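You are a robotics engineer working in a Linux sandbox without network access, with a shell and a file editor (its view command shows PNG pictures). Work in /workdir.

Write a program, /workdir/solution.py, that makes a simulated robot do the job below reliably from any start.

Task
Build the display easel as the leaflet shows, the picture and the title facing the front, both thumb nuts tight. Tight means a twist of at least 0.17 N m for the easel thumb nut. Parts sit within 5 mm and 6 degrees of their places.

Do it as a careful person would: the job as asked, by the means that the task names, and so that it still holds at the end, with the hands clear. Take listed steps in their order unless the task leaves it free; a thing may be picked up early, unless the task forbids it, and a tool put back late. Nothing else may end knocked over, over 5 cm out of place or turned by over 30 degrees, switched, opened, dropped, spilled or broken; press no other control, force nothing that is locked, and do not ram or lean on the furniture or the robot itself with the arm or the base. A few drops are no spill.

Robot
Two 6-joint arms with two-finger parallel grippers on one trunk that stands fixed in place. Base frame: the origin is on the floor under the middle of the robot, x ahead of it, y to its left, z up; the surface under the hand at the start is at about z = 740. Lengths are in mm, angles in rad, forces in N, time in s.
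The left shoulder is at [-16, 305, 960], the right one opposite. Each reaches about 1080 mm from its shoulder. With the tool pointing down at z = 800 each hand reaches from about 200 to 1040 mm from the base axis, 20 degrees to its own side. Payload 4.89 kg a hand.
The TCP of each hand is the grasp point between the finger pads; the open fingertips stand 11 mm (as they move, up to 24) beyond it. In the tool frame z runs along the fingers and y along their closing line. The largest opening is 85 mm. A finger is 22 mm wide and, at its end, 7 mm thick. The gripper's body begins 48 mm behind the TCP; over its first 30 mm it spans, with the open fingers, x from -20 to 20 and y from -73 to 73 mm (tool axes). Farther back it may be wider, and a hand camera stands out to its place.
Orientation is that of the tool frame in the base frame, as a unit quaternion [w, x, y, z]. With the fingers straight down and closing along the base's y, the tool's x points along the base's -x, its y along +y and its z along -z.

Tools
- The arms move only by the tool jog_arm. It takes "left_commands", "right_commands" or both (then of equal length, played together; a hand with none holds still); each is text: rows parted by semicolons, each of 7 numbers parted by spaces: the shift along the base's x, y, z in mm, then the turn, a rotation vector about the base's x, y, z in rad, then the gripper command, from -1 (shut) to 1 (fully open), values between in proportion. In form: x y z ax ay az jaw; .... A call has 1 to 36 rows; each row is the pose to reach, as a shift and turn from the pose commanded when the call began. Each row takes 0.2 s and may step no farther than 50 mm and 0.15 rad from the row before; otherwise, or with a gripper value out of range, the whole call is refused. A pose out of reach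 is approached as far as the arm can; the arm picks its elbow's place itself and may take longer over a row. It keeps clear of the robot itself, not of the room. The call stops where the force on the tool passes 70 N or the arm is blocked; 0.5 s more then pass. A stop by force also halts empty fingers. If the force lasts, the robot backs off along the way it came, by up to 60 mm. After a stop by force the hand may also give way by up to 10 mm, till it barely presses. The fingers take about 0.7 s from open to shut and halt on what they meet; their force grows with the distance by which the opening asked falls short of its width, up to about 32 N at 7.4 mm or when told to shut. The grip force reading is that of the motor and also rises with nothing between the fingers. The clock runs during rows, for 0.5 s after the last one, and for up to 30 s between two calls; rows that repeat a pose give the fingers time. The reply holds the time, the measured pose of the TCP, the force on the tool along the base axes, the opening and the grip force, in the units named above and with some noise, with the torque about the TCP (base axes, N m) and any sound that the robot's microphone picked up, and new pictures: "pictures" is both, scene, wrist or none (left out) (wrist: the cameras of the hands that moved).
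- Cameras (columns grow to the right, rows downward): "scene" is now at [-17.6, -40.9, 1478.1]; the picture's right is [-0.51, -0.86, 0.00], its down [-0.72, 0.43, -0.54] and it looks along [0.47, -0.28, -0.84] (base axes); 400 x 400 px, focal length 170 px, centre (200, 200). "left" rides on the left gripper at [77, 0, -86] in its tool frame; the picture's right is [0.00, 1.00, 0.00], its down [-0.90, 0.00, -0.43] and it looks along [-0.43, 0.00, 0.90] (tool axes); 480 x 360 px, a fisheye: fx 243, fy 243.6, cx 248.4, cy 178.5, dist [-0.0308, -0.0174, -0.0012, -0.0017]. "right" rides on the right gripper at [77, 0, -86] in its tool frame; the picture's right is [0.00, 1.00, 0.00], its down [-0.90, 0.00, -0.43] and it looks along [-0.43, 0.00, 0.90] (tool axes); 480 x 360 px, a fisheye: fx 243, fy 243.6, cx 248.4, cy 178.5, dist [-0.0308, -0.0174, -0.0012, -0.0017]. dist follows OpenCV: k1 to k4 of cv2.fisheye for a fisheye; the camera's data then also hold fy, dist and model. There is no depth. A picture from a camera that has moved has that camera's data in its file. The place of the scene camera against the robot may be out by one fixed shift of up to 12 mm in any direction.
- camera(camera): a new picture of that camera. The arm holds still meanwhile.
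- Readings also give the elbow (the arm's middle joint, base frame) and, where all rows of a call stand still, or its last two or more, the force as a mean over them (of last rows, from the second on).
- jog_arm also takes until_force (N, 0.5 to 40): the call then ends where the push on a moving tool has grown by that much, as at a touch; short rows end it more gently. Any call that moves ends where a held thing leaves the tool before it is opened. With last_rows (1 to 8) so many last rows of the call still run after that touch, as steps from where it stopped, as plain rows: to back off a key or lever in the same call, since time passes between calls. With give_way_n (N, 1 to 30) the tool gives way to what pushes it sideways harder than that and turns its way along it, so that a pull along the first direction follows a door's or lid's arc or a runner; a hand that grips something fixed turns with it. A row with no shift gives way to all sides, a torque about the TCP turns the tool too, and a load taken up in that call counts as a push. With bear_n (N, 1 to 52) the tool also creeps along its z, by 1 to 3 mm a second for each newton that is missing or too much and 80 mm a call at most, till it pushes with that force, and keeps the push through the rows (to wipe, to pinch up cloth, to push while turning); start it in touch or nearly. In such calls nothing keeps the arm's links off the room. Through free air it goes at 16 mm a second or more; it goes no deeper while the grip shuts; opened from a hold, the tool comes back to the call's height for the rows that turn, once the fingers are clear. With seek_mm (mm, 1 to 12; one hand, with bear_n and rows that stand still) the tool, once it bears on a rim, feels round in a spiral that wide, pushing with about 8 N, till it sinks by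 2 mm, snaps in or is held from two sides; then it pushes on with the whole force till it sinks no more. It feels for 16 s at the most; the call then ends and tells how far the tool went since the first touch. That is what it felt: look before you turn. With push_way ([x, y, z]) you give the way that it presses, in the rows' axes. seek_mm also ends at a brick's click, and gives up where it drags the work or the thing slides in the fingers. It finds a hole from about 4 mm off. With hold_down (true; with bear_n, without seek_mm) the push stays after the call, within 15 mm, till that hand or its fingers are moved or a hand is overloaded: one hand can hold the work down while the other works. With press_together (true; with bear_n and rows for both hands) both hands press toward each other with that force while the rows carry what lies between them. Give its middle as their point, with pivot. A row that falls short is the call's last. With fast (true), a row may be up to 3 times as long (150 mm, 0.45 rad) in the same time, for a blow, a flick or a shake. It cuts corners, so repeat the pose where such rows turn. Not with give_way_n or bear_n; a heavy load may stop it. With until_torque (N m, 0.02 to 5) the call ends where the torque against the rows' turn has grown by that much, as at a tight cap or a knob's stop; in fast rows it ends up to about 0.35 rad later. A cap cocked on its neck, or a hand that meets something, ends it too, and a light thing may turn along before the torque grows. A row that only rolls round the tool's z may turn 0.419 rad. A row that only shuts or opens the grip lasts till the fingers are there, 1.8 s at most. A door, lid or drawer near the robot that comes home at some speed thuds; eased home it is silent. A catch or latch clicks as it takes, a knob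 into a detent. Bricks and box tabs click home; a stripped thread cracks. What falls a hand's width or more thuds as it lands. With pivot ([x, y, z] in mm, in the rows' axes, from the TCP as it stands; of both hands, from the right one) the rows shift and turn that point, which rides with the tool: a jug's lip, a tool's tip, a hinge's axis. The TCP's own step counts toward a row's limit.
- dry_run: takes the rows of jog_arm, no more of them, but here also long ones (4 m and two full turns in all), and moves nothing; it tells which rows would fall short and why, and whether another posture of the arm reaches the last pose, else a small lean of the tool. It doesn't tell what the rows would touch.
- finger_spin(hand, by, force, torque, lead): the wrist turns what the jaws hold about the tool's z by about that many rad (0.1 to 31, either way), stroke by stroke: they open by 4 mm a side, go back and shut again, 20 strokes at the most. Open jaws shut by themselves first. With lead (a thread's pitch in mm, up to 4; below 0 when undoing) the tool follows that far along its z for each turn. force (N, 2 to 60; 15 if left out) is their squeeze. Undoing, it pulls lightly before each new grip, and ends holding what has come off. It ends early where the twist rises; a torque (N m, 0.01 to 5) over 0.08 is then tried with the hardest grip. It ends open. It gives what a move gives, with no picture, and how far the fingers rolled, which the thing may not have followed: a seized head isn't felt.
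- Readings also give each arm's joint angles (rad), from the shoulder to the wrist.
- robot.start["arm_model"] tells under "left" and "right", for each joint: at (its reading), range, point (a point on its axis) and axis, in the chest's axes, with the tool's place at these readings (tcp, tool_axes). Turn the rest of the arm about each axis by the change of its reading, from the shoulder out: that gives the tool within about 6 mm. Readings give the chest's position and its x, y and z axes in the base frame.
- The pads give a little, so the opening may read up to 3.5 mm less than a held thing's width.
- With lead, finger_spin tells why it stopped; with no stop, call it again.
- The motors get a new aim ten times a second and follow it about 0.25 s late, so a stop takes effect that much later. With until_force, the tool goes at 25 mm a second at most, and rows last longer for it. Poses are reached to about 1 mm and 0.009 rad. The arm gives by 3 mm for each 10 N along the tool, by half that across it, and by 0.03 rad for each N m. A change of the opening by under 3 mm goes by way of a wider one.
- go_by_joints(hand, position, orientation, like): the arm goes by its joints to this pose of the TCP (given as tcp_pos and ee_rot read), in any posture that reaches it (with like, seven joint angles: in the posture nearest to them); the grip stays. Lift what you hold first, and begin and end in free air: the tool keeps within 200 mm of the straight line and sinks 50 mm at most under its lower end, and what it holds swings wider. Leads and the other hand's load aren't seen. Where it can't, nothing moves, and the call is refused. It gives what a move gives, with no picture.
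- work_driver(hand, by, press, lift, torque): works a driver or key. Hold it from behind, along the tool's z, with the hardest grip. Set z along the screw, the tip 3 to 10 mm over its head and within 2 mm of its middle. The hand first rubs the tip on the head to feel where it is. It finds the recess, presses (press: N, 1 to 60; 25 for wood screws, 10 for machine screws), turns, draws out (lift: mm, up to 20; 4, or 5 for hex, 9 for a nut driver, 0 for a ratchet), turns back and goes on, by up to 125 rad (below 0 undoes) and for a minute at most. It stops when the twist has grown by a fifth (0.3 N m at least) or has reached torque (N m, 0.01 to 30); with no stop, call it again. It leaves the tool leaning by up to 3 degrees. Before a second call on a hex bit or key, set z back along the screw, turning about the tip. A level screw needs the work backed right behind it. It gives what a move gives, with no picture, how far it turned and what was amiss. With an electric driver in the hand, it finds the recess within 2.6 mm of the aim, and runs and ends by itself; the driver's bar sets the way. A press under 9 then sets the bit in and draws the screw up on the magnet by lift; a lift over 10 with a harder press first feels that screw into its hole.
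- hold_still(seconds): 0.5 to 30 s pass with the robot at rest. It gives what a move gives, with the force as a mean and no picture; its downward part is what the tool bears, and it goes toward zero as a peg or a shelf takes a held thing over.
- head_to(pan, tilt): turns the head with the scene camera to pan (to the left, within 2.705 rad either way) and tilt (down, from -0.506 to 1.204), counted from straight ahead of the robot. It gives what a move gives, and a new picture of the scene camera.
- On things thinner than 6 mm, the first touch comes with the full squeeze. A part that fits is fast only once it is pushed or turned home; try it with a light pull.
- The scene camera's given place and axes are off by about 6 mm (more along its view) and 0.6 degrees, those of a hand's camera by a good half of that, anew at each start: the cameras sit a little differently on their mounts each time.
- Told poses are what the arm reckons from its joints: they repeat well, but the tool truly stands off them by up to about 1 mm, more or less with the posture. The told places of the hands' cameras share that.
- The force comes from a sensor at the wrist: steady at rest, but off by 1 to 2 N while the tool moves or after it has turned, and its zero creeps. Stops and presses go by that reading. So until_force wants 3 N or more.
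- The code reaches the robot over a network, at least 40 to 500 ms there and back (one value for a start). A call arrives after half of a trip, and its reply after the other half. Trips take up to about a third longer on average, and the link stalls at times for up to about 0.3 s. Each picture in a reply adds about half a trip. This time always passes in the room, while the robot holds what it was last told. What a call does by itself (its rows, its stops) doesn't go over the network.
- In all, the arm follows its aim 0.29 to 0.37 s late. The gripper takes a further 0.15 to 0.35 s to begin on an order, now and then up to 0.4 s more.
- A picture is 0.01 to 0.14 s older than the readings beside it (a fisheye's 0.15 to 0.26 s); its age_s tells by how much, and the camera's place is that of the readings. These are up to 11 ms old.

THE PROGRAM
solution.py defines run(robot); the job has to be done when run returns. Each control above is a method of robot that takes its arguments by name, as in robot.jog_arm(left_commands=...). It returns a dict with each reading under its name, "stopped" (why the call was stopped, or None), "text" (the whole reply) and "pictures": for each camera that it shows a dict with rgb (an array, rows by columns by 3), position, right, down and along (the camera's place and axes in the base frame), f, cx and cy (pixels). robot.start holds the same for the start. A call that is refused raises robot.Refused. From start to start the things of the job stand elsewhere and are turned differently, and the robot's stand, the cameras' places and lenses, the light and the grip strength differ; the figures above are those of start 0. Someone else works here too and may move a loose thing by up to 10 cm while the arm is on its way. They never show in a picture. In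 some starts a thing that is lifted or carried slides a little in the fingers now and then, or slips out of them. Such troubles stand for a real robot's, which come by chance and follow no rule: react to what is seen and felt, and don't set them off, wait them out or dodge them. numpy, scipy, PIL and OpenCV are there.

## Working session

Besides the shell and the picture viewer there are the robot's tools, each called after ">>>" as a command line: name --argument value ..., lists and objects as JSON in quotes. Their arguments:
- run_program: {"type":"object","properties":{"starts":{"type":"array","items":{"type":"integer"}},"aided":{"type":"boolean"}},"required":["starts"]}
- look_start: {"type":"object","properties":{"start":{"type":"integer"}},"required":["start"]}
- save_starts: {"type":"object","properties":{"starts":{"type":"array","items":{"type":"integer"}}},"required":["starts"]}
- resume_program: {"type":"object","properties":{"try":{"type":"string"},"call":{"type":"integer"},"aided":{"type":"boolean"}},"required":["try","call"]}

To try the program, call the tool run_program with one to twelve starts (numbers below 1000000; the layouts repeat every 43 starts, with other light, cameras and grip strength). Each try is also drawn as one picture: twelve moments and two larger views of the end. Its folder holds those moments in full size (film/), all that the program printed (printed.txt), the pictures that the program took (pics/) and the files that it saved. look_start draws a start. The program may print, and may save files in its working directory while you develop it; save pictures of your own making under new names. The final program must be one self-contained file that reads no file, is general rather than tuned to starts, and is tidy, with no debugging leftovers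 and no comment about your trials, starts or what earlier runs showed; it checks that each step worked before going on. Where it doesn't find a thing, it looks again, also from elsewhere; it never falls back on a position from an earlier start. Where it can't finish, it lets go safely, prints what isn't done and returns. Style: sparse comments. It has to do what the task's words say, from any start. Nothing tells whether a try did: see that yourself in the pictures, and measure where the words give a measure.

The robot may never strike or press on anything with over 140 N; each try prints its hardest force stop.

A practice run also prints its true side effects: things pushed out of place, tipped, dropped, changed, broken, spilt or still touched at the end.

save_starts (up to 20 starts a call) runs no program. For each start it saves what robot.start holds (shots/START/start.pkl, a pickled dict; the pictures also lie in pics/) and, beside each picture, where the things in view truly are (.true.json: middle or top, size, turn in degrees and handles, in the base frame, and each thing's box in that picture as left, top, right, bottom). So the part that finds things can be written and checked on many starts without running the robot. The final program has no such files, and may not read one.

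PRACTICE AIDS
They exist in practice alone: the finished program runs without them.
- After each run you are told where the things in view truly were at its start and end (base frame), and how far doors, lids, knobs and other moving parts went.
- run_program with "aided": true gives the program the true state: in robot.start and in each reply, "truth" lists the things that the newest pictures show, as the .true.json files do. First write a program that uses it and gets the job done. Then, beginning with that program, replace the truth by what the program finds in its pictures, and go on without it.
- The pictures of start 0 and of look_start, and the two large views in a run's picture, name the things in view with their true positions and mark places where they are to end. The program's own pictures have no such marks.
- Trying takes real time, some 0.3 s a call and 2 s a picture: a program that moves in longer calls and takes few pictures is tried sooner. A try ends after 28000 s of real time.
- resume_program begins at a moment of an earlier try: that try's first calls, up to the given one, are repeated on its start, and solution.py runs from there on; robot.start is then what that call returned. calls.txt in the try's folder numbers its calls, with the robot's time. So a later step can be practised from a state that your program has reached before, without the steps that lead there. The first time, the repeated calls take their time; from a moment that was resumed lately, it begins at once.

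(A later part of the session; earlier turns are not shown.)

>>> run_program --starts '[30,9,41,5,6,13,10]' --aided true

```text
start 30: the program ran to its end; ended at 58 s after 13 calls; force stops 0; side effects: de post0 is still touched; picture: runs/022_start30/film.png
truly, at the start (base frame, mm): weighted easel plinth middle [573.0, -304.0, 755.0], turned -91.0 degrees; easel post middle [494.0, -152.0, 748.0], turned -94.0 degrees; tusk peg middle [656.0, -210.0, 745.0], turned -180.0 degrees; thick washer middle [389.0, -52.0, 743.0], turned -77.0 degrees; easel post middle [550.0, -74.0, 748.0], turned -88.0 degrees; tusk peg middle [352.0, -236.0, 745.0], turned 97.0 degrees; thick washer middle [404.0, -205.0, 743.0], turned 94.0 degrees; wide picture ledge middle [554.0, -493.0, 748.0], turned 2.0 degrees; display picture middle [627.0, 9.0, 796.0], turned 8.0 degrees; clamp bar middle [547.0, -562.0, 748.0], turned -7.0 degrees; head rail middle [610.0, -632.0, 746.0], turned -6.0 degrees; sloped title block middle [472.0, -227.0, 750.0], turned -61.0 degrees; easel thumb nut middle [367.0, -346.0, 747.0], turned -39.0 degrees; easel thumb nut middle [418.0, -360.0, 747.0], turned 52.0 degrees; grooved picture block middle [627.0, 9.0, 749.0], turned 8.0 degrees; easel leaflet middle [788.0, -293.0, 873.0], turned -88.0 degrees
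truly, at the end (base frame, mm): weighted easel plinth middle [573.0, -304.0, 755.0], turned -91.0 degrees; easel post middle [337.0, -513.0, 1250.0], turned -136.0 degrees; tusk peg middle [656.0, -210.0, 745.0], turned -180.0 degrees; thick washer middle [389.0, -52.0, 743.0], turned -77.0 degrees; easel post middle [550.0, -74.0, 748.0], turned -88.0 degrees; tusk peg middle [352.0, -236.0, 745.0], turned 97.0 degrees; thick washer middle [404.0, -205.0, 743.0], turned 94.0 degrees; wide picture ledge middle [554.0, -493.0, 748.0], turned 2.0 degrees; display picture middle [627.0, 9.0, 796.0], turned 8.0 degrees; clamp bar middle [547.0, -562.0, 748.0], turned -7.0 degrees; head rail middle [610.0, -632.0, 746.0], turned -6.0 degrees; sloped title block middle [472.0, -227.0, 750.0], turned -61.0 degrees; easel thumb nut middle [367.0, -346.0, 747.0], turned -39.0 degrees; easel thumb nut middle [418.0, -360.0, 747.0], turned 52.0 degrees
Stopped: 'Arm' object has no attribute 'force'. Not done: small parts, right post, left post, right peg, left peg, ledge, picture, clamp bar, head rail, right washer, left washer, right thumb nut, left thumb nut, top of the frame, title block.

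start 9: the program ran to its end; ended at 80 s after 23 calls; force stops 0; side effects: de post0 is still touched; picture: runs/022_start9/film.png
truly, at the start (base frame, mm): weighted easel plinth middle [689.0, 139.0, 755.0], turned -43.0 degrees; easel post middle [528.0, 239.0, 748.0], turned -51.0 degrees; tusk peg middle [341.0, 192.0, 745.0], turned 171.0 degrees; thick washer middle [677.0, 22.0, 743.0], turned -129.0 degrees; easel post middle [503.0, 289.0, 748.0], turned -44.0 degrees; tusk peg middle [553.0, 41.0, 745.0], turned 67.0 degrees; thick washer middle [631.0, -91.0, 743.0], turned -96.0 degrees; wide picture ledge middle [771.0, -7.0, 748.0], turned 45.0 degrees; display picture middle [415.0, 332.0, 796.0], turned 7.0 degrees; clamp bar middle [762.0, -141.0, 748.0], turned 45.0 degrees; head rail middle [927.0, -54.0, 746.0], turned 43.0 degrees; sloped title block middle [525.0, 122.0, 750.0], turned -59.0 degrees; easel thumb nut middle [616.0, 20.0, 747.0], turned 118.0 degrees; easel thumb nut middle [660.0, -26.0, 747.0], turned 158.0 degrees; easel leaflet middle [845.0, 261.0, 873.0], turned -42.0 degrees; press-on hanger middle [1043.0, 478.0, 949.0], turned -135.0 degrees
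truly, at the end (base frame, mm): weighted easel plinth middle [689.0, 139.0, 755.0], turned -43.0 degrees; easel post middle [338.0, -514.0, 1256.0], turned -136.0 degrees; tusk peg middle [341.0, 192.0, 745.0], turned 171.0 degrees; thick washer middle [677.0, 22.0, 743.0], turned -129.0 degrees; easel post middle [503.0, 289.0, 748.0], turned -44.0 degrees; tusk peg middle [553.0, 41.0, 745.0], turned 67.0 degrees; thick washer middle [631.0, -91.0, 743.0], turned -96.0 degrees; wide picture ledge middle [771.0, -7.0, 748.0], turned 45.0 degrees; display picture middle [415.0, 332.0, 796.0], turned 7.0 degrees; clamp bar middle [762.0, -141.0, 748.0], turned 45.0 degrees; head rail middle [927.0, -54.0, 746.0], turned 43.0 degrees; sloped title block middle [525.0, 122.0, 750.0], turned -59.0 degrees; easel thumb nut middle [616.0, 20.0, 747.0], turned 118.0 degrees; easel thumb nut middle [660.0, -26.0, 747.0], turned 158.0 degrees
right post: the fingers met something on the way to the post
right post: the post is not as it was
Stopped: 'Arm' object has no attribute 'force'. Not done: right post, left post, right peg, left peg, ledge, picture, clamp bar, head rail, right washer, left washer, right thumb nut, left thumb nut, top of the frame, title block.

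start 41: the program ran to its end; ended at 54 s after 13 calls; force stops 0; side effects: de washer1 is still touched; picture: runs/022_start41/film.png
truly, at the start (base frame, mm): weighted easel plinth middle [661.0, 127.0, 755.0], turned -40.0 degrees; easel post middle [503.0, 197.0, 748.0], turned -44.0 degrees; tusk peg middle [460.0, 78.0, 745.0], turned -112.0 degrees; thick washer middle [616.0, -128.0, 743.0], turned -178.0 degrees; easel post middle [489.0, 264.0, 748.0], turned -50.0 degrees; tusk peg middle [488.0, -26.0, 745.0], turned 18.0 degrees; thick washer middle [728.0, 207.0, 743.0], turned 28.0 degrees; wide picture ledge middle [749.0, -22.0, 748.0], turned 41.0 degrees; display picture middle [491.0, 408.0, 796.0], turned 66.0 degrees; clamp bar middle [839.0, -31.0, 748.0], turned 45.0 degrees; head rail middle [921.0, -60.0, 746.0], turned 42.0 degrees; sloped title block middle [530.0, 90.0, 750.0], turned -55.0 degrees; easel thumb nut middle [565.0, -35.0, 747.0], turned 80.0 degrees; easel thumb nut middle [644.0, 5.0, 747.0], turned 62.0 degrees; easel leaflet middle [824.0, 308.0, 873.0], turned -45.0 degrees; grooved picture block middle [491.0, 408.0, 749.0], turned 66.0 degrees
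truly, at the end (base frame, mm): weighted easel plinth middle [661.0, 127.0, 755.0], turned -40.0 degrees; easel post middle [503.0, 197.0, 748.0], turned -44.0 degrees; tusk peg middle [460.0, 78.0, 745.0], turned -112.0 degrees; thick washer middle [616.0, -128.0, 743.0], turned -178.0 degrees; easel post middle [489.0, 264.0, 748.0], turned -50.0 degrees; tusk peg middle [488.0, -26.0, 745.0], turned 18.0 degrees; thick washer middle [338.0, 448.0, 1247.0], turned 78.0 degrees; wide picture ledge middle [749.0, -22.0, 748.0], turned 41.0 degrees; display picture middle [491.0, 408.0, 796.0], turned 66.0 degrees; clamp bar middle [839.0, -31.0, 748.0], turned 45.0 degrees; head rail middle [921.0, -60.0, 746.0], turned 42.0 degrees; sloped title block middle [530.0, 90.0, 750.0], turned -55.0 degrees; easel thumb nut middle [565.0, -35.0, 747.0], turned 80.0 degrees; easel thumb nut middle [644.0, 5.0, 747.0], turned 62.0 degrees
Stopped: 'Arm' object has no attribute 'force'. Not done: small parts, right post, left post, right peg, left peg, ledge, picture, clamp bar, head rail, right washer, left washer, right thumb nut, left thumb nut, top of the frame, title block.

start 5: the program ran to its end; ended at 62 s after 15 calls; force stops 0; side effects: de washer1 is still touched; picture: runs/022_start5/film.png
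truly, at the start (base frame, mm): weighted easel plinth middle [630.0, 82.0, 755.0], turned -40.0 degrees; easel post middle [509.0, 182.0, 748.0], turned -45.0 degrees; tusk peg middle [529.0, -123.0, 745.0], turned 94.0 degrees; thick washer middle [412.0, 70.0, 743.0], turned 113.0 degrees; easel post middle [476.0, 211.0, 748.0], turned -48.0 degrees; tusk peg middle [352.0, 99.0, 745.0], turned 45.0 degrees; thick washer middle [623.0, 225.0, 743.0], turned -114.0 degrees; wide picture ledge middle [775.0, -75.0, 748.0], turned 43.0 degrees; display picture middle [438.0, 275.0, 796.0], turned 40.0 degrees; clamp bar middle [709.0, -243.0, 748.0], turned -52.0 degrees; head rail middle [874.0, -138.0, 746.0], turned 38.0 degrees; sloped title block middle [580.0, -16.0, 750.0], turned -31.0 degrees; easel thumb nut middle [591.0, -143.0, 747.0], turned -10.0 degrees; easel thumb nut middle [640.0, -82.0, 747.0], turned 118.0 degrees; grooved picture block middle [438.0, 275.0, 749.0], turned 40.0 degrees; easel leaflet middle [804.0, 238.0, 873.0], turned -42.0 degrees
truly, at the end (base frame, mm): weighted easel plinth middle [630.0, 82.0, 755.0], turned -40.0 degrees; easel post middle [509.0, 182.0, 748.0], turned -45.0 degrees; tusk peg middle [529.0, -123.0, 745.0], turned 94.0 degrees; thick washer middle [412.0, 70.0, 743.0], turned 113.0 degrees; easel post middle [476.0, 211.0, 748.0], turned -48.0 degrees; tusk peg middle [352.0, 99.0, 745.0], turned 45.0 degrees; thick washer middle [339.0, 448.0, 1247.0], turned -65.0 degrees; wide picture ledge middle [775.0, -75.0, 748.0], turned 43.0 degrees; display picture middle [438.0, 275.0, 796.0], turned 40.0 degrees; clamp bar middle [709.0, -243.0, 748.0], turned -52.0 degrees; head rail middle [874.0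, -138.0, 746.0], turned 38.0 degrees; sloped title block middle [580.0, -16.0, 750.0], turned -31.0 degrees; easel thumb nut middle [591.0, -143.0, 747.0], turned -10.0 degrees; easel thumb nut middle [640.0, -82.0, 747.0], turned 118.0 degrees
Stopped: 'Arm' object has no attribute 'force'. Not done: small parts, right post, left post, right peg, left peg, ledge, picture, clamp bar, head rail, right washer, left washer, right thumb nut, left thumb nut, top of the frame, title block.

start 6: the program ran to its end; ended at 58 s after 13 calls; force stops 0; side effects: de post0 is still touched; picture: runs/022_start6/film.png
truly, at the start (base frame, mm): weighted easel plinth middle [544.0, -362.0, 755.0], turned -90.0 degrees; easel post middle [493.0, -198.0, 748.0], turned -89.0 degrees; tusk peg middle [346.0, -325.0, 745.0], turned 109.0 degrees; thick washer middle [333.0, -475.0, 743.0], turned -92.0 degrees; easel post middle [404.0, -157.0, 748.0], turned -89.0 degrees; tusk peg middle [335.0, -222.0, 745.0], turned 151.0 degrees; thick washer middle [329.0, -382.0, 743.0], turned 172.0 degrees; wide picture ledge middle [492.0, -530.0, 748.0], turned -2.0 degrees; display picture middle [571.0, -66.0, 796.0], turned -15.0 degrees; clamp bar middle [439.0, -607.0, 748.0], turned -173.0 degrees; head rail middle [419.0, -693.0, 746.0], turned 175.0 degrees; sloped title block middle [392.0, -397.0, 750.0], turned -102.0 degrees; easel thumb nut middle [329.0, -432.0, 747.0], turned 81.0 degrees; easel thumb nut middle [439.0, -351.0, 747.0], turned 113.0 degrees; grooved picture block middle [571.0, -66.0, 749.0], turned -15.0 degrees; easel leaflet middle [749.0, -329.0, 873.0], turned -91.0 degrees
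truly, at the end (base frame, mm): weighted easel plinth middle [544.0, -362.0, 755.0], turned -90.0 degrees; easel post middle [338.0, -514.0, 1256.0], turned -136.0 degrees; tusk peg middle [346.0, -325.0, 745.0], turned 109.0 degrees; thick washer middle [333.0, -475.0, 743.0], turned -92.0 degrees; easel post middle [404.0, -157.0, 748.0], turned -89.0 degrees; tusk peg middle [335.0, -222.0, 745.0], turned 151.0 degrees; thick washer middle [329.0, -382.0, 743.0], turned 172.0 degrees; wide picture ledge middle [492.0, -530.0, 748.0], turned -2.0 degrees; display picture middle [571.0, -66.0, 796.0], turned -15.0 degrees; clamp bar middle [439.0, -607.0, 748.0], turned -173.0 degrees; head rail middle [419.0, -693.0, 746.0], turned 175.0 degrees; sloped title block middle [392.0, -397.0, 750.0], turned -102.0 degrees; easel thumb nut middle [329.0, -432.0, 747.0], turned 81.0 degrees; easel thumb nut middle [439.0, -351.0, 747.0], turned 113.0 degrees
Stopped: 'Arm' object has no attribute 'force'. Not done: right post, left post, right peg, left peg, ledge, picture, clamp bar, head rail, right washer, left washer, right thumb nut, left thumb nut, top of the frame, title block.

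start 13: the program ran to its end; ended at 56 s after 13 calls; force stops 0; side effects: de plinth is still touched; picture: runs/022_start13/film.png
truly, at the start (base frame, mm): weighted easel plinth middle [643.0, -440.0, 755.0], turned 92.0 degrees; easel post middle [576.0, -249.0, 748.0], turned -92.0 degrees; tusk peg middle [508.0, -362.0, 745.0], turned 47.0 degrees; thick washer middle [414.0, -357.0, 743.0], turned -93.0 degrees; easel post middle [559.0, -185.0, 748.0], turned -97.0 degrees; tusk peg middle [436.0, -612.0, 745.0], turned -53.0 degrees; thick washer middle [444.0, -464.0, 743.0], turned 1.0 degrees; wide picture ledge middle [602.0, -613.0, 748.0], turned 1.0 degrees; display picture middle [462.0, -114.0, 796.0], turned -8.0 degrees; clamp bar middle [590.0, -671.0, 748.0], turned 0.0 degrees; head rail middle [534.0, -753.0, 746.0], turned 2.0 degrees; sloped title block middle [521.0, -442.0, 750.0], turned -59.0 degrees; easel thumb nut middle [385.0, -457.0, 747.0], turned 107.0 degrees; easel thumb nut middle [522.0, -541.0, 747.0], turned 0.0 degrees; grooved picture block middle [462.0, -114.0, 749.0], turned -8.0 degrees
truly, at the end (base frame, mm): weighted easel plinth middle [337.0, -493.0, 1246.0], turned 134.0 degrees; easel post middle [576.0, -249.0, 748.0], turned -92.0 degrees; tusk peg middle [508.0, -362.0, 745.0], turned 47.0 degrees; thick washer middle [414.0, -357.0, 743.0], turned -93.0 degrees; easel post middle [559.0, -185.0, 748.0], turned -97.0 degrees; tusk peg middle [436.0, -612.0, 745.0], turned -53.0 degrees; thick washer middle [444.0, -464.0, 743.0], turned 1.0 degrees; wide picture ledge middle [602.0, -613.0, 748.0], turned 1.0 degrees; display picture middle [462.0, -114.0, 796.0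], turned -8.0 degrees; clamp bar middle [590.0, -671.0, 748.0], turned 0.0 degrees; head rail middle [534.0, -753.0, 746.0], turned 2.0 degrees; sloped title block middle [521.0, -442.0, 750.0], turned -59.0 degrees; easel thumb nut middle [385.0, -457.0, 747.0], turned 107.0 degrees; easel thumb nut middle [522.0, -541.0, 747.0], turned 0.0 degrees
Stopped: 'Arm' object has no attribute 'force'. Not done: plinth, small parts, right post, left post, right peg, left peg, ledge, picture, clamp bar, head rail, right washer, left washer, right thumb nut, left thumb nut, top of the frame, title block.

start 10: the program ran to its end; ended at 58 s after 14 calls; force stops 0; side effects: de post0 is still touched; picture: runs/022_start10/film.png
truly, at the start (base frame, mm): weighted easel plinth middle [683.0, 64.0, 755.0], turned -39.0 degrees; easel post middle [519.0, 154.0, 748.0], turned -45.0 degrees; tusk peg middle [310.0, 116.0, 745.0], turned 145.0 degrees; thick washer middle [420.0, 130.0, 743.0], turned 174.0 degrees; easel post middle [535.0, 241.0, 748.0], turned -44.0 degrees; tusk peg middle [544.0, 68.0, 745.0], turned 56.0 degrees; thick washer middle [425.0, -7.0, 743.0], turned -31.0 degrees; wide picture ledge middle [771.0, -81.0, 748.0], turned 43.0 degrees; display picture middle [473.0, 319.0, 796.0], turned 30.0 degrees; clamp bar middle [813.0, -129.0, 748.0], turned 48.0 degrees; head rail middle [938.0, -129.0, 746.0], turned 47.0 degrees; sloped title block middle [522.0, 24.0, 750.0], turned -54.0 degrees; easel thumb nut middle [541.0, -130.0, 747.0], turned 135.0 degrees; easel thumb nut middle [613.0, -35.0, 747.0], turned 56.0 degrees; grooved picture block middle [473.0, 319.0, 749.0], turned 30.0 degrees; easel leaflet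 middle [850.0, 200.0, 873.0], turned -45.0 degrees
truly, at the end (base frame, mm): weighted easel plinth middle [683.0, 64.0, 755.0], turned -39.0 degrees; easel post middle [339.0, -514.0, 1257.0], turned -136.0 degrees; tusk peg middle [310.0, 116.0, 745.0], turned 145.0 degrees; thick washer middle [420.0, 130.0, 743.0], turned 174.0 degrees; easel post middle [535.0, 241.0, 748.0], turned -44.0 degrees; tusk peg middle [544.0, 68.0, 745.0], turned 56.0 degrees; thick washer middle [425.0, -7.0, 743.0], turned -31.0 degrees; wide picture ledge middle [771.0, -81.0, 748.0], turned 43.0 degrees; display picture middle [473.0, 319.0, 796.0], turned 30.0 degrees; clamp bar middle [813.0, -129.0, 748.0], turned 48.0 degrees; head rail middle [938.0, -129.0, 746.0], turned 47.0 degrees; sloped title block middle [522.0, 24.0, 750.0], turned -54.0 degrees; easel thumb nut middle [541.0, -130.0, 747.0], turned 135.0 degrees; easel thumb nut middle [613.0, -35.0, 747.0], turned 56.0 degrees
Stopped: 'Arm' object has no attribute 'force'. Not done: right post, left post, right peg, left peg, ledge, picture, clamp bar, head rail, right washer, left washer, right thumb nut, left thumb nut, top of the frame, title block.
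```

```bash
cd /workdir; cat dev/hook.py; cat tmp/cfg.py; cat dev/x3.py; echo; tail -n 30 tmp/o1; echo; tail -n 30 tmp/o2; wc -l src/*
```

```text
import pickle
np.set_printoptions(suppress=True,precision=1,linewidth=160)
NAMES={'weighted easel plinth':PLINTH,'easel post':POST,'tusk peg':PEG,'thick washer':WASHER,'wide picture ledge':LEDGE,'display picture':PICTURE,'clamp bar':CLAMP,'head rail':RAIL,'sloped title block':TITLE,'easel thumb nut':NUT,'grooved picture block':STAND}
def truth_bodies(T):
    B=[]
    for t in T:
        s=NAMES.get(t['name'])
        if s is None: continue
        R=turned(Z*t['yaw']*DEG)
        if s is POST and t['tilt']>45: R=R@turned(-X*np.pi/2)
        B.append(Body(s,pose(t['centre'])@R@pose(-s.middle)))
    return B
LOG=[];STATES={};LF=open('log.txt','w')
def log(*a): print(*a,file=LF,flush=True)
_call=Cell.call
def call(self,name,**kw):
    if self.reading['time_s']>CAP: raise SystemExit('time cap')
    r=_call(self,name,**kw);LOG.append((name,kw,r));return r
Cell.call=call
def err(cell,b):
    c=[t for t in cell.reading.get('truth') or [] if NAMES.get(t['name']) is b.shape]
    if not c: return ''
    t=min(c,key=lambda t:norm(t['centre']-b.middle))
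    return f"true{b.T[:3,:3].T@(t['centre']-b.middle)} y{wrap(t['yaw']-heading(b.T)/DEG,180):.0f} t{t['tilt']}"
def note(arm,tag):
    r=arm.cell.reading;log(' '+tag,'#%d'%len(LOG),arm.name[0],arm.tool[:3,3],'w',arm.opening,'F',arm.force,'M',r[arm.name+'_moment'],*[l.replace("the force on the tool changed by as much as was asked; the commanded pose now lies on the row's line, as far along as the tool got",'touch') for l in r['text'].split('\n') if not l.startswith(('left_','right_','left j','right j','chest','head','time'))])
HELD=[]
def keep(cell,k,name=''):
    log('==',k,name,'call',len(LOG),'t',cell.reading['time_s'])
    STATES[k]=dict(call=len(LOG),site=cell.site,table=cell.table.T,leaflet=cell.leaflet.T,loose=[(b.shape.name,b.T) for b in cell.loose],built=[(b.shape.name,b.T) for b in cell.built],arms=[(a.aim,a.jaw,a.camera.mount,a.camera.gain) for a in cell.arms])
def restore(cell,s):
    by={x.name:x for x in NAMES.values()}
    cell.furnish(Body(TABLE,s['table']),Body(LEAFLET,s['leaflet']))
    cell.loose=[Body(by[n],T) for n,T in s['loose']];cell.built=[Body(by[n],T) for n,T in s['built']];cell.plinth=cell.built[0];cell.site=s['site']
    for a,v in zip(cell.arms,s['arms']): a.aim,a.jaw,a.camera.mount,a.camera.gain=v
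    LOG.extend([('old',{},{})]*s['call'])
def stock(cell):
    B=truth_bodies(cell.reading.get('truth') or []);K=cell.loose+cell.built
    ok=lambda f,b: f.shape is b.shape and norm(f.middle-b.middle)<6 and (f.shape in(WASHER,NUT,STAND) or min(apart(f.T@S,b.T)[1] for S in f.shape.likenesses)<.15)
    return len(K),'MISS',[b.shape.name for b in B if not any(ok(f,b) for f in K)],'FALSE',[(f.shape.name,f.middle) for f in K if B and not any(ok(f,b) for b in B)]
import os
log('cwd',os.getcwd())
RESUME=None;LAST=13;CAP=1900
DROPS={5:(POST,LEDGE,NUT,WASHER),6:(PEG,CLAMP,TITLE,NUT),13:(POST,RAIL,NUT,TITLE),10:(PEG,PEG,LEDGE,WASHER,NUT)}
_run=run;_clear=stand_clear
def stand_clear(cell):
    keep(cell,14,'end');_clear(cell)
def run(robot):
  try:
    if not RESUME: return _run(robot)
    cell=Cell(robot);first=RESUME[1];restore(cell,pickle.load(open(RESUME[0]+'/log.pkl','rb'))[2][first])
    for k,(name,job) in list(enumerate(jobs_for(cell)[2:]))[first:LAST+1]:
        keep(cell,k,name);persist(cell,name,job)
    stand_clear(cell)
  except Stuck as e: log('GIVE UP',e)
  finally: pickle.dump((robot.start,LOG,STATES,HELD),open('log.pkl','wb'))
START=int(os.getcwd().split('start')[1].split('_')[0]);DROP=list(DROPS.get(START,()));_pick=pick;DR=np.random.default_rng(START)
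def pick(cell,part,hold):
    _pick(cell,part,hold);a=hold.arm
    if part.shape in DROP and hold.grip in part.shape.grips:
        DROP.remove(part.shape);w=a.load.width
        T=raised(a.aim,DR.uniform(20,110))@turned(DR.normal(0,.25,3)*[1,.5,0])
        with contextlib.suppress(Trouble): a.go(T)
        p=put(a.tool,a.load.middle);a.load=None;a.set_opening(w+25);log('FORCED',part.shape.name,p);raise Slip(part.shape,p)
if DROP: tighten=lambda *a:True


== post
100:2s 101:2s 102:37s 103:5s 104:2s 105:4s 106:9s 107:3s 108:6s 109:5s 110:2s 111:2s 112:2s 113:3s 114:4s 115:2s 116:12s 117:3s 118:3s 119:2s 120:3s 121:2s 122:2s 123:2s 124:3s 125:5s 126:3s 127:4s 128:2s 129:3s 
== peg
100:4s 101:4s 102:28s 103:27s 104:26s 105:18s 106:7s 107:4s 108:8s 109:4s 110:3s 111:5s 112:4s 113:4s 114:6s 115:5s 116:11s 117:6s 118:4s 119:4s 120:4s 121:3s 122:3s 123:4s 124:5s 125:6s 

== head rail
100:9s 101:9s 102:34s 103:17s 104:7s 105:10s 106:17s 107:8s 108:10s 109:8s 110:9s 111:11s 112:13s 113:18s 114:74s 115:11s 
116 rrail [ rail 90,0 @[176 -35]] trail T:no free way for the le FAIL head rail
   101 src/a_geometry.py
   120 src/b_shapes.py
   285 src/c_vision.py
   300 src/d_motion.py
   312 src/e_find.py
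   160 src/f_cell.py
   247 src/g_plan.py
   191 src/h_hand.py
   348 src/i_build.py
    60 src/y_run.py
  2124 total
```

```bash
cd /workdir; sed -i "s/'F',arm.force,/'F',r[arm.name+'_ft_force'],/" dev/hook.py; grep -n "\.force" src/* dev/hook.py dev/x3.py; cat src/a_geometry.py src/b_shapes.py; ps aux | grep fake2 | head
```

```text
"""Builds the display easel. Lengths are in mm; poses are 4 x 4 matrices."""
import contextlib
import copy
import itertools
from functools import partial

import cv2
import numpy as np
from scipy.spatial.transform import Rotation

X, Y, Z = np.eye(3)
DEG = np.pi / 180
inv = np.linalg.inv


class Trouble(Exception):
    """A step did not work this time."""


class Slip(Trouble):
    """A held part has left the fingers."""

    def __init__(self, shape, point):
        super().__init__(f"the {shape.name} slipped out of the fingers")
        self.shape, self.point = shape, point


class Stuck(Exception):
    """The job cannot be finished."""


# ---------------------------------------------------------------- geometry

def norm(v):
    return np.linalg.norm(v, axis=-1)


def unit(v):
    return np.asarray(v, float) / (norm(v)[..., None] + 1e-12)


def wrap(angle, period=2 * np.pi):
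    return (angle + period / 2) % period - period / 2


def rotvec(T):
    return Rotation.from_matrix(T[..., :3, :3]).as_rotvec()


def pose(shift=(0, 0, 0), turn=(0, 0, 0)):
    shift, turn = np.broadcast_arrays(np.asarray(shift, float), np.asarray(turn, float))
    T = np.zeros(shift.shape[:-1] + (4, 4))
    T[..., :3, :3] = Rotation.from_rotvec(turn.copy()).as_matrix()
    T[..., :3, 3] = shift
    T[..., 3, 3] = 1
    return T


def turned(turn):
    return pose(turn=turn)


def frame(origin, x, z):
    z = unit(z)
    y = unit(np.cross(z, x))
    return np.vstack([np.column_stack([np.cross(y, z), y, z, origin]), [0, 0, 0, 1]])


def about(point, turn):
    return pose(point, turn) @ pose(-np.asarray(point, float))


def raised(T, height):
    return pose(height * Z) @ T


def put(T, points):
    points = np.asarray(points, float)
    shift = T[..., :3, 3] if T.ndim == 2 or points.ndim == 1 else T[..., None, :3, 3]
    return points @ np.swapaxes(T[..., :3, :3], -1, -2) + shift


def heading(T, axis=0):
    return np.arctan2(T[1, axis], T[0, axis])


def blend(A, B, shares):
    shares = np.asarray(shares, float)[:, None]
    T = turned(shares * rotvec(B @ inv(A))) @ A
    T[:, :3, 3] = A[:3, 3] + shares * (B[:3, 3] - A[:3, 3])
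    return T


def apart(A, B):
    return norm(A[:3, 3] - B[:3, 3]), norm(rotvec(A @ inv(B)))


def lines(*corners):
    return np.concatenate([blend(A, B, np.linspace(0, 1, 2 + int(apart(A, B)[0] / 15)))
                           for A, B in itertools.pairwise(corners)])


# ---------------------------------------------------------------- the kit

def rectangle(length, width, x=0.0, y=0.0):
    return np.array([[1, -1], [1, 1], [-1, 1], [-1, -1]]) * [length / 2, width / 2] + [x, y]


def circle(diameter, x=0.0, sides=32):
    a = np.arange(sides) * 2 * np.pi / sides
    return np.column_stack([np.cos(a), np.sin(a)]) * diameter / 2 / np.cos(np.pi / sides) + [x, 0]


class Shape:
    """A part's edges, as samples to be matched in pictures, and the boxes that it fills."""

    def __init__(self, name, spacing):
        self.name, self.spacing = name, spacing
        self.samples = np.zeros((0, 16))
        self.solids, self.boxes, self.grips, self.likenesses = [], [], [], [np.eye(4)]
        self.tops = [Z, -Z, X, -X, Y, -Y]

    def edge(self, a, b, face1, face2, width1=99, width2=99, smooth=False):
        a, b = np.array(a, float), np.array(b, float)
        length = norm(b - a)
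        trim = min(0.25 * length, 0.6 * self.spacing)
        count = max(1, round((length - 2 * trim) / self.spacing))
        along = trim + (np.arange(count) + 0.5) / count * (length - 2 * trim)
        rest = np.r_[unit(b - a), unit(face1), unit(face2), width1, width2, smooth, length / count]
        rows = np.column_stack([a + along[:, None] * unit(b - a), np.tile(rest, (count, 1))])
        self.samples = np.vstack([self.samples, rows])
        return self

    def prism(self, outline, low, high, place=np.eye(4), ends=(True, True)):
        ring = np.column_stack([outline, np.zeros(len(outline))])
        sides = np.roll(ring, -1, 0) - ring
        faces, up = unit(np.cross(sides, Z)) @ place[:3, :3].T, place[:3, 2]
        foot, top = put(place, ring + low * Z), put(place, ring + high * Z)
        smooth = len(ring) > 8
        widths = np.full(len(ring), 99.0) if smooth else norm(sides)
        for i in range(len(ring)):
            j = (i + 1) % len(ring)
            across = np.ptp(top @ faces[i])
            self.edge(foot[i], top[i], faces[i - 1], faces[i], widths[i - 1], widths[i], smooth)
            if ends[0]:
                self.edge(foot[i], foot[j], -up, faces[i], across, high - low)
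            if ends[1]:
                self.edge(top[i], top[j], up, faces[i], across, high - low)
        return self.solid(np.vstack([foot, top]))

    def hole(self, outline, level, place=np.eye(4), side=1):
        rim = put(place, np.column_stack([outline, np.full(len(outline), level)]))
        face, across = side * place[:3, 2], np.ptp(outline, axis=0).min()
        for a, b in zip(rim, np.roll(rim, -1, 0)):
            self.edge(a, b, face, face, across, across)
        return self

    def box(self, low, high):
        return self.solid(np.array(list(itertools.product(*zip(low, high))), float))

    def solid(self, points):
        self.solids.append(points)
        self.boxes.append((points.min(0), points.max(0)))
        self.vertices = np.vstack(self.solids)
        self.low, self.high = self.vertices.min(0), self.vertices.max(0)
        self.middle, self.length = (self.low + self.high) / 2, max(self.high - self.low)
        self.corners = np.array([c for b in self.boxes for c in itertools.product(*zip(*b))])
        return self


# Each part's frame is as it sits in the easel: origin at its foot, x to the right, y to the back.
SPAN, POST_Y, RECESS_Y = 88.0, 10.0, -36.0
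SOCKET_DEPTH, RECESS_DEPTH, GROOVE_DEPTH, CLAMP_GROOVE_DEPTH = 24.0, 4.0, 6.0, 6.0
SLOT, SHOULDER, STUD_TIP, THREAD, PITCH = 52.0, 209.0, 237.0, 6.2, 1.0
FROM_FRONT, FROM_SIDE = frame((0, 0, 0), X, -Y), frame((0, 0, 0), Y, X)

PLINTH = Shape("plinth", 2.5).prism(rectangle(230, 110), 0, 30).hole(rectangle(66, 20, 0, RECESS_Y), 30)
LEDGE = Shape("ledge", 2.5).prism(rectangle(216, 44), 0, 16).hole(rectangle(142, 18), 16)
CLAMP = Shape("clamp bar", 2.5).prism(rectangle(208, 30), 0, 16).hole(rectangle(142, 18), 0, side=-1)
RAIL = Shape("head rail", 2.5).prism(rectangle(208, 24), 0, 12)
for _x in (-SPAN, SPAN):
    PLINTH.hole(rectangle(16.6, 16.6, _x, POST_Y), 30)
    for _bar, _rim in ((LEDGE, rectangle(17.6, 17.6, _x)), (CLAMP, rectangle(17.6, 17.6, _x)),
                       (RAIL, circle(8, _x, 16))):
        _bar.hole(_rim, _bar.high[2]).hole(_rim, 0, side=-1)

POST = Shape("post", 2.0).prism(rectangle(16, 16), 2.5, SHOULDER - 2.5)
POST.prism(circle(6, sides=24), SHOULDER, STUD_TIP, ends=(False, True))
for _side in (1, -1):
    POST.hole(rectangle(6.6, 10.6, 0, SLOT), 8 * _side, FROM_FRONT, _side)

PEG = Shape("peg", 1.2).prism(rectangle(20, 18, 0, -9), 0, 10)
PEG.prism(rectangle(6, 24, 0, 12), 0, 10).box((-1.5, 24, 2), (1.5, 28, 8))
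for _a, _b in itertools.pairwise([(3, 24, 10), (1.5, 28, 8), (-1.5, 28, 8), (-3, 24, 10)]):
    PEG.edge(_a, _b, Y + 1.5 * Z, Y + 1.5 * Z)
PICTURE = Shape("picture", 3.0).prism(rectangle(140, 16), 0, 100)
WASHER = Shape("washer", 1.5).prism(circle(22), 0, 6).hole(circle(6.4, sides=16), 6)
WASHER.hole(circle(6.4, sides=16), 0, side=-1)
NUT = Shape("thumb nut", 1.5).prism(circle(24.5), 4, 14).hole(circle(6, sides=16), 14)
NUT.prism(circle(13, sides=24), 0, 4, ends=(True, False)).hole(circle(6, sides=16), 0, side=-1)
TITLE = Shape("title block", 1.5).prism(
    np.array([[9, 0], [9, 20], [3, 20], [-9, 6], [-9, 0]]), -32, 32, FROM_SIDE)
TITLE.tops.append(unit((0, 14, -12)))
STAND = Shape("picture block", 3.0).prism(rectangle(100, 50), 0, 18)
TABLE = Shape("table", 8.0).box((-390, -300, -40), (390, 300, 0))
for _a, _b in itertools.pairwise([(-340, -300, 0), (390, -300, 0), (390, 300, 0), (-340, 300, 0)]):
    TABLE.edge(_a, _b, Z, Z)
LEAFLET = Shape("leaflet", 6.0).hole(rectangle(420, 297, 0, 148.5), 0).box((-214, 0, -110), (214, 301, 4))
LEAFLET_LEAN = 62 * DEG
KIT = {PLINTH: 1, PICTURE: 1, LEDGE: 1, POST: 2, CLAMP: 1, RAIL: 1, TITLE: 1, NUT: 2, PEG: 2, WASHER: 2}

# The outline of the open gripper in its own camera; one half, in the tool frame.
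GRIPPER = Shape("gripper", 1.0)
for _edge in np.array([[10.27, -48.66, 8.90, 9.72, -42.95, 9.39], [6.82, -42.6, 10.85, -3.92, -42.6, 10.79],
                       [-10.53, -42.6, 3.92, -10.57, -42.6, -24.79], [7.02, -56.06, -3.08, 7.21, -56.0, -22.08],
                       [12.93, -32.97, -44.68, 13.56, -22.85, -56.57], [17.1, -39.89, -55.16, 16.71, -31.4, -65.22],
                       [11.42, -74.4, -42.67, 10.9, -73.0, -57.85], [25.18, -10.36, -56.36, 24.01, -5.92, -55.76],
                       [28.25, -4.23, -58.33, 25.32, -0.36, -57.95], [7.26, -66.89, -33.38, 7.21, -61.4, -31.32]]):
    for _side in (1, -1):
        GRIPPER.edge(_edge[:3] * [1, _side, 1], _edge[3:] * [1, _side, 1], X, -X)

agent     6250  0.0  0.0   4320  2648 ?        S    06:20   0:00 grep fake2
```

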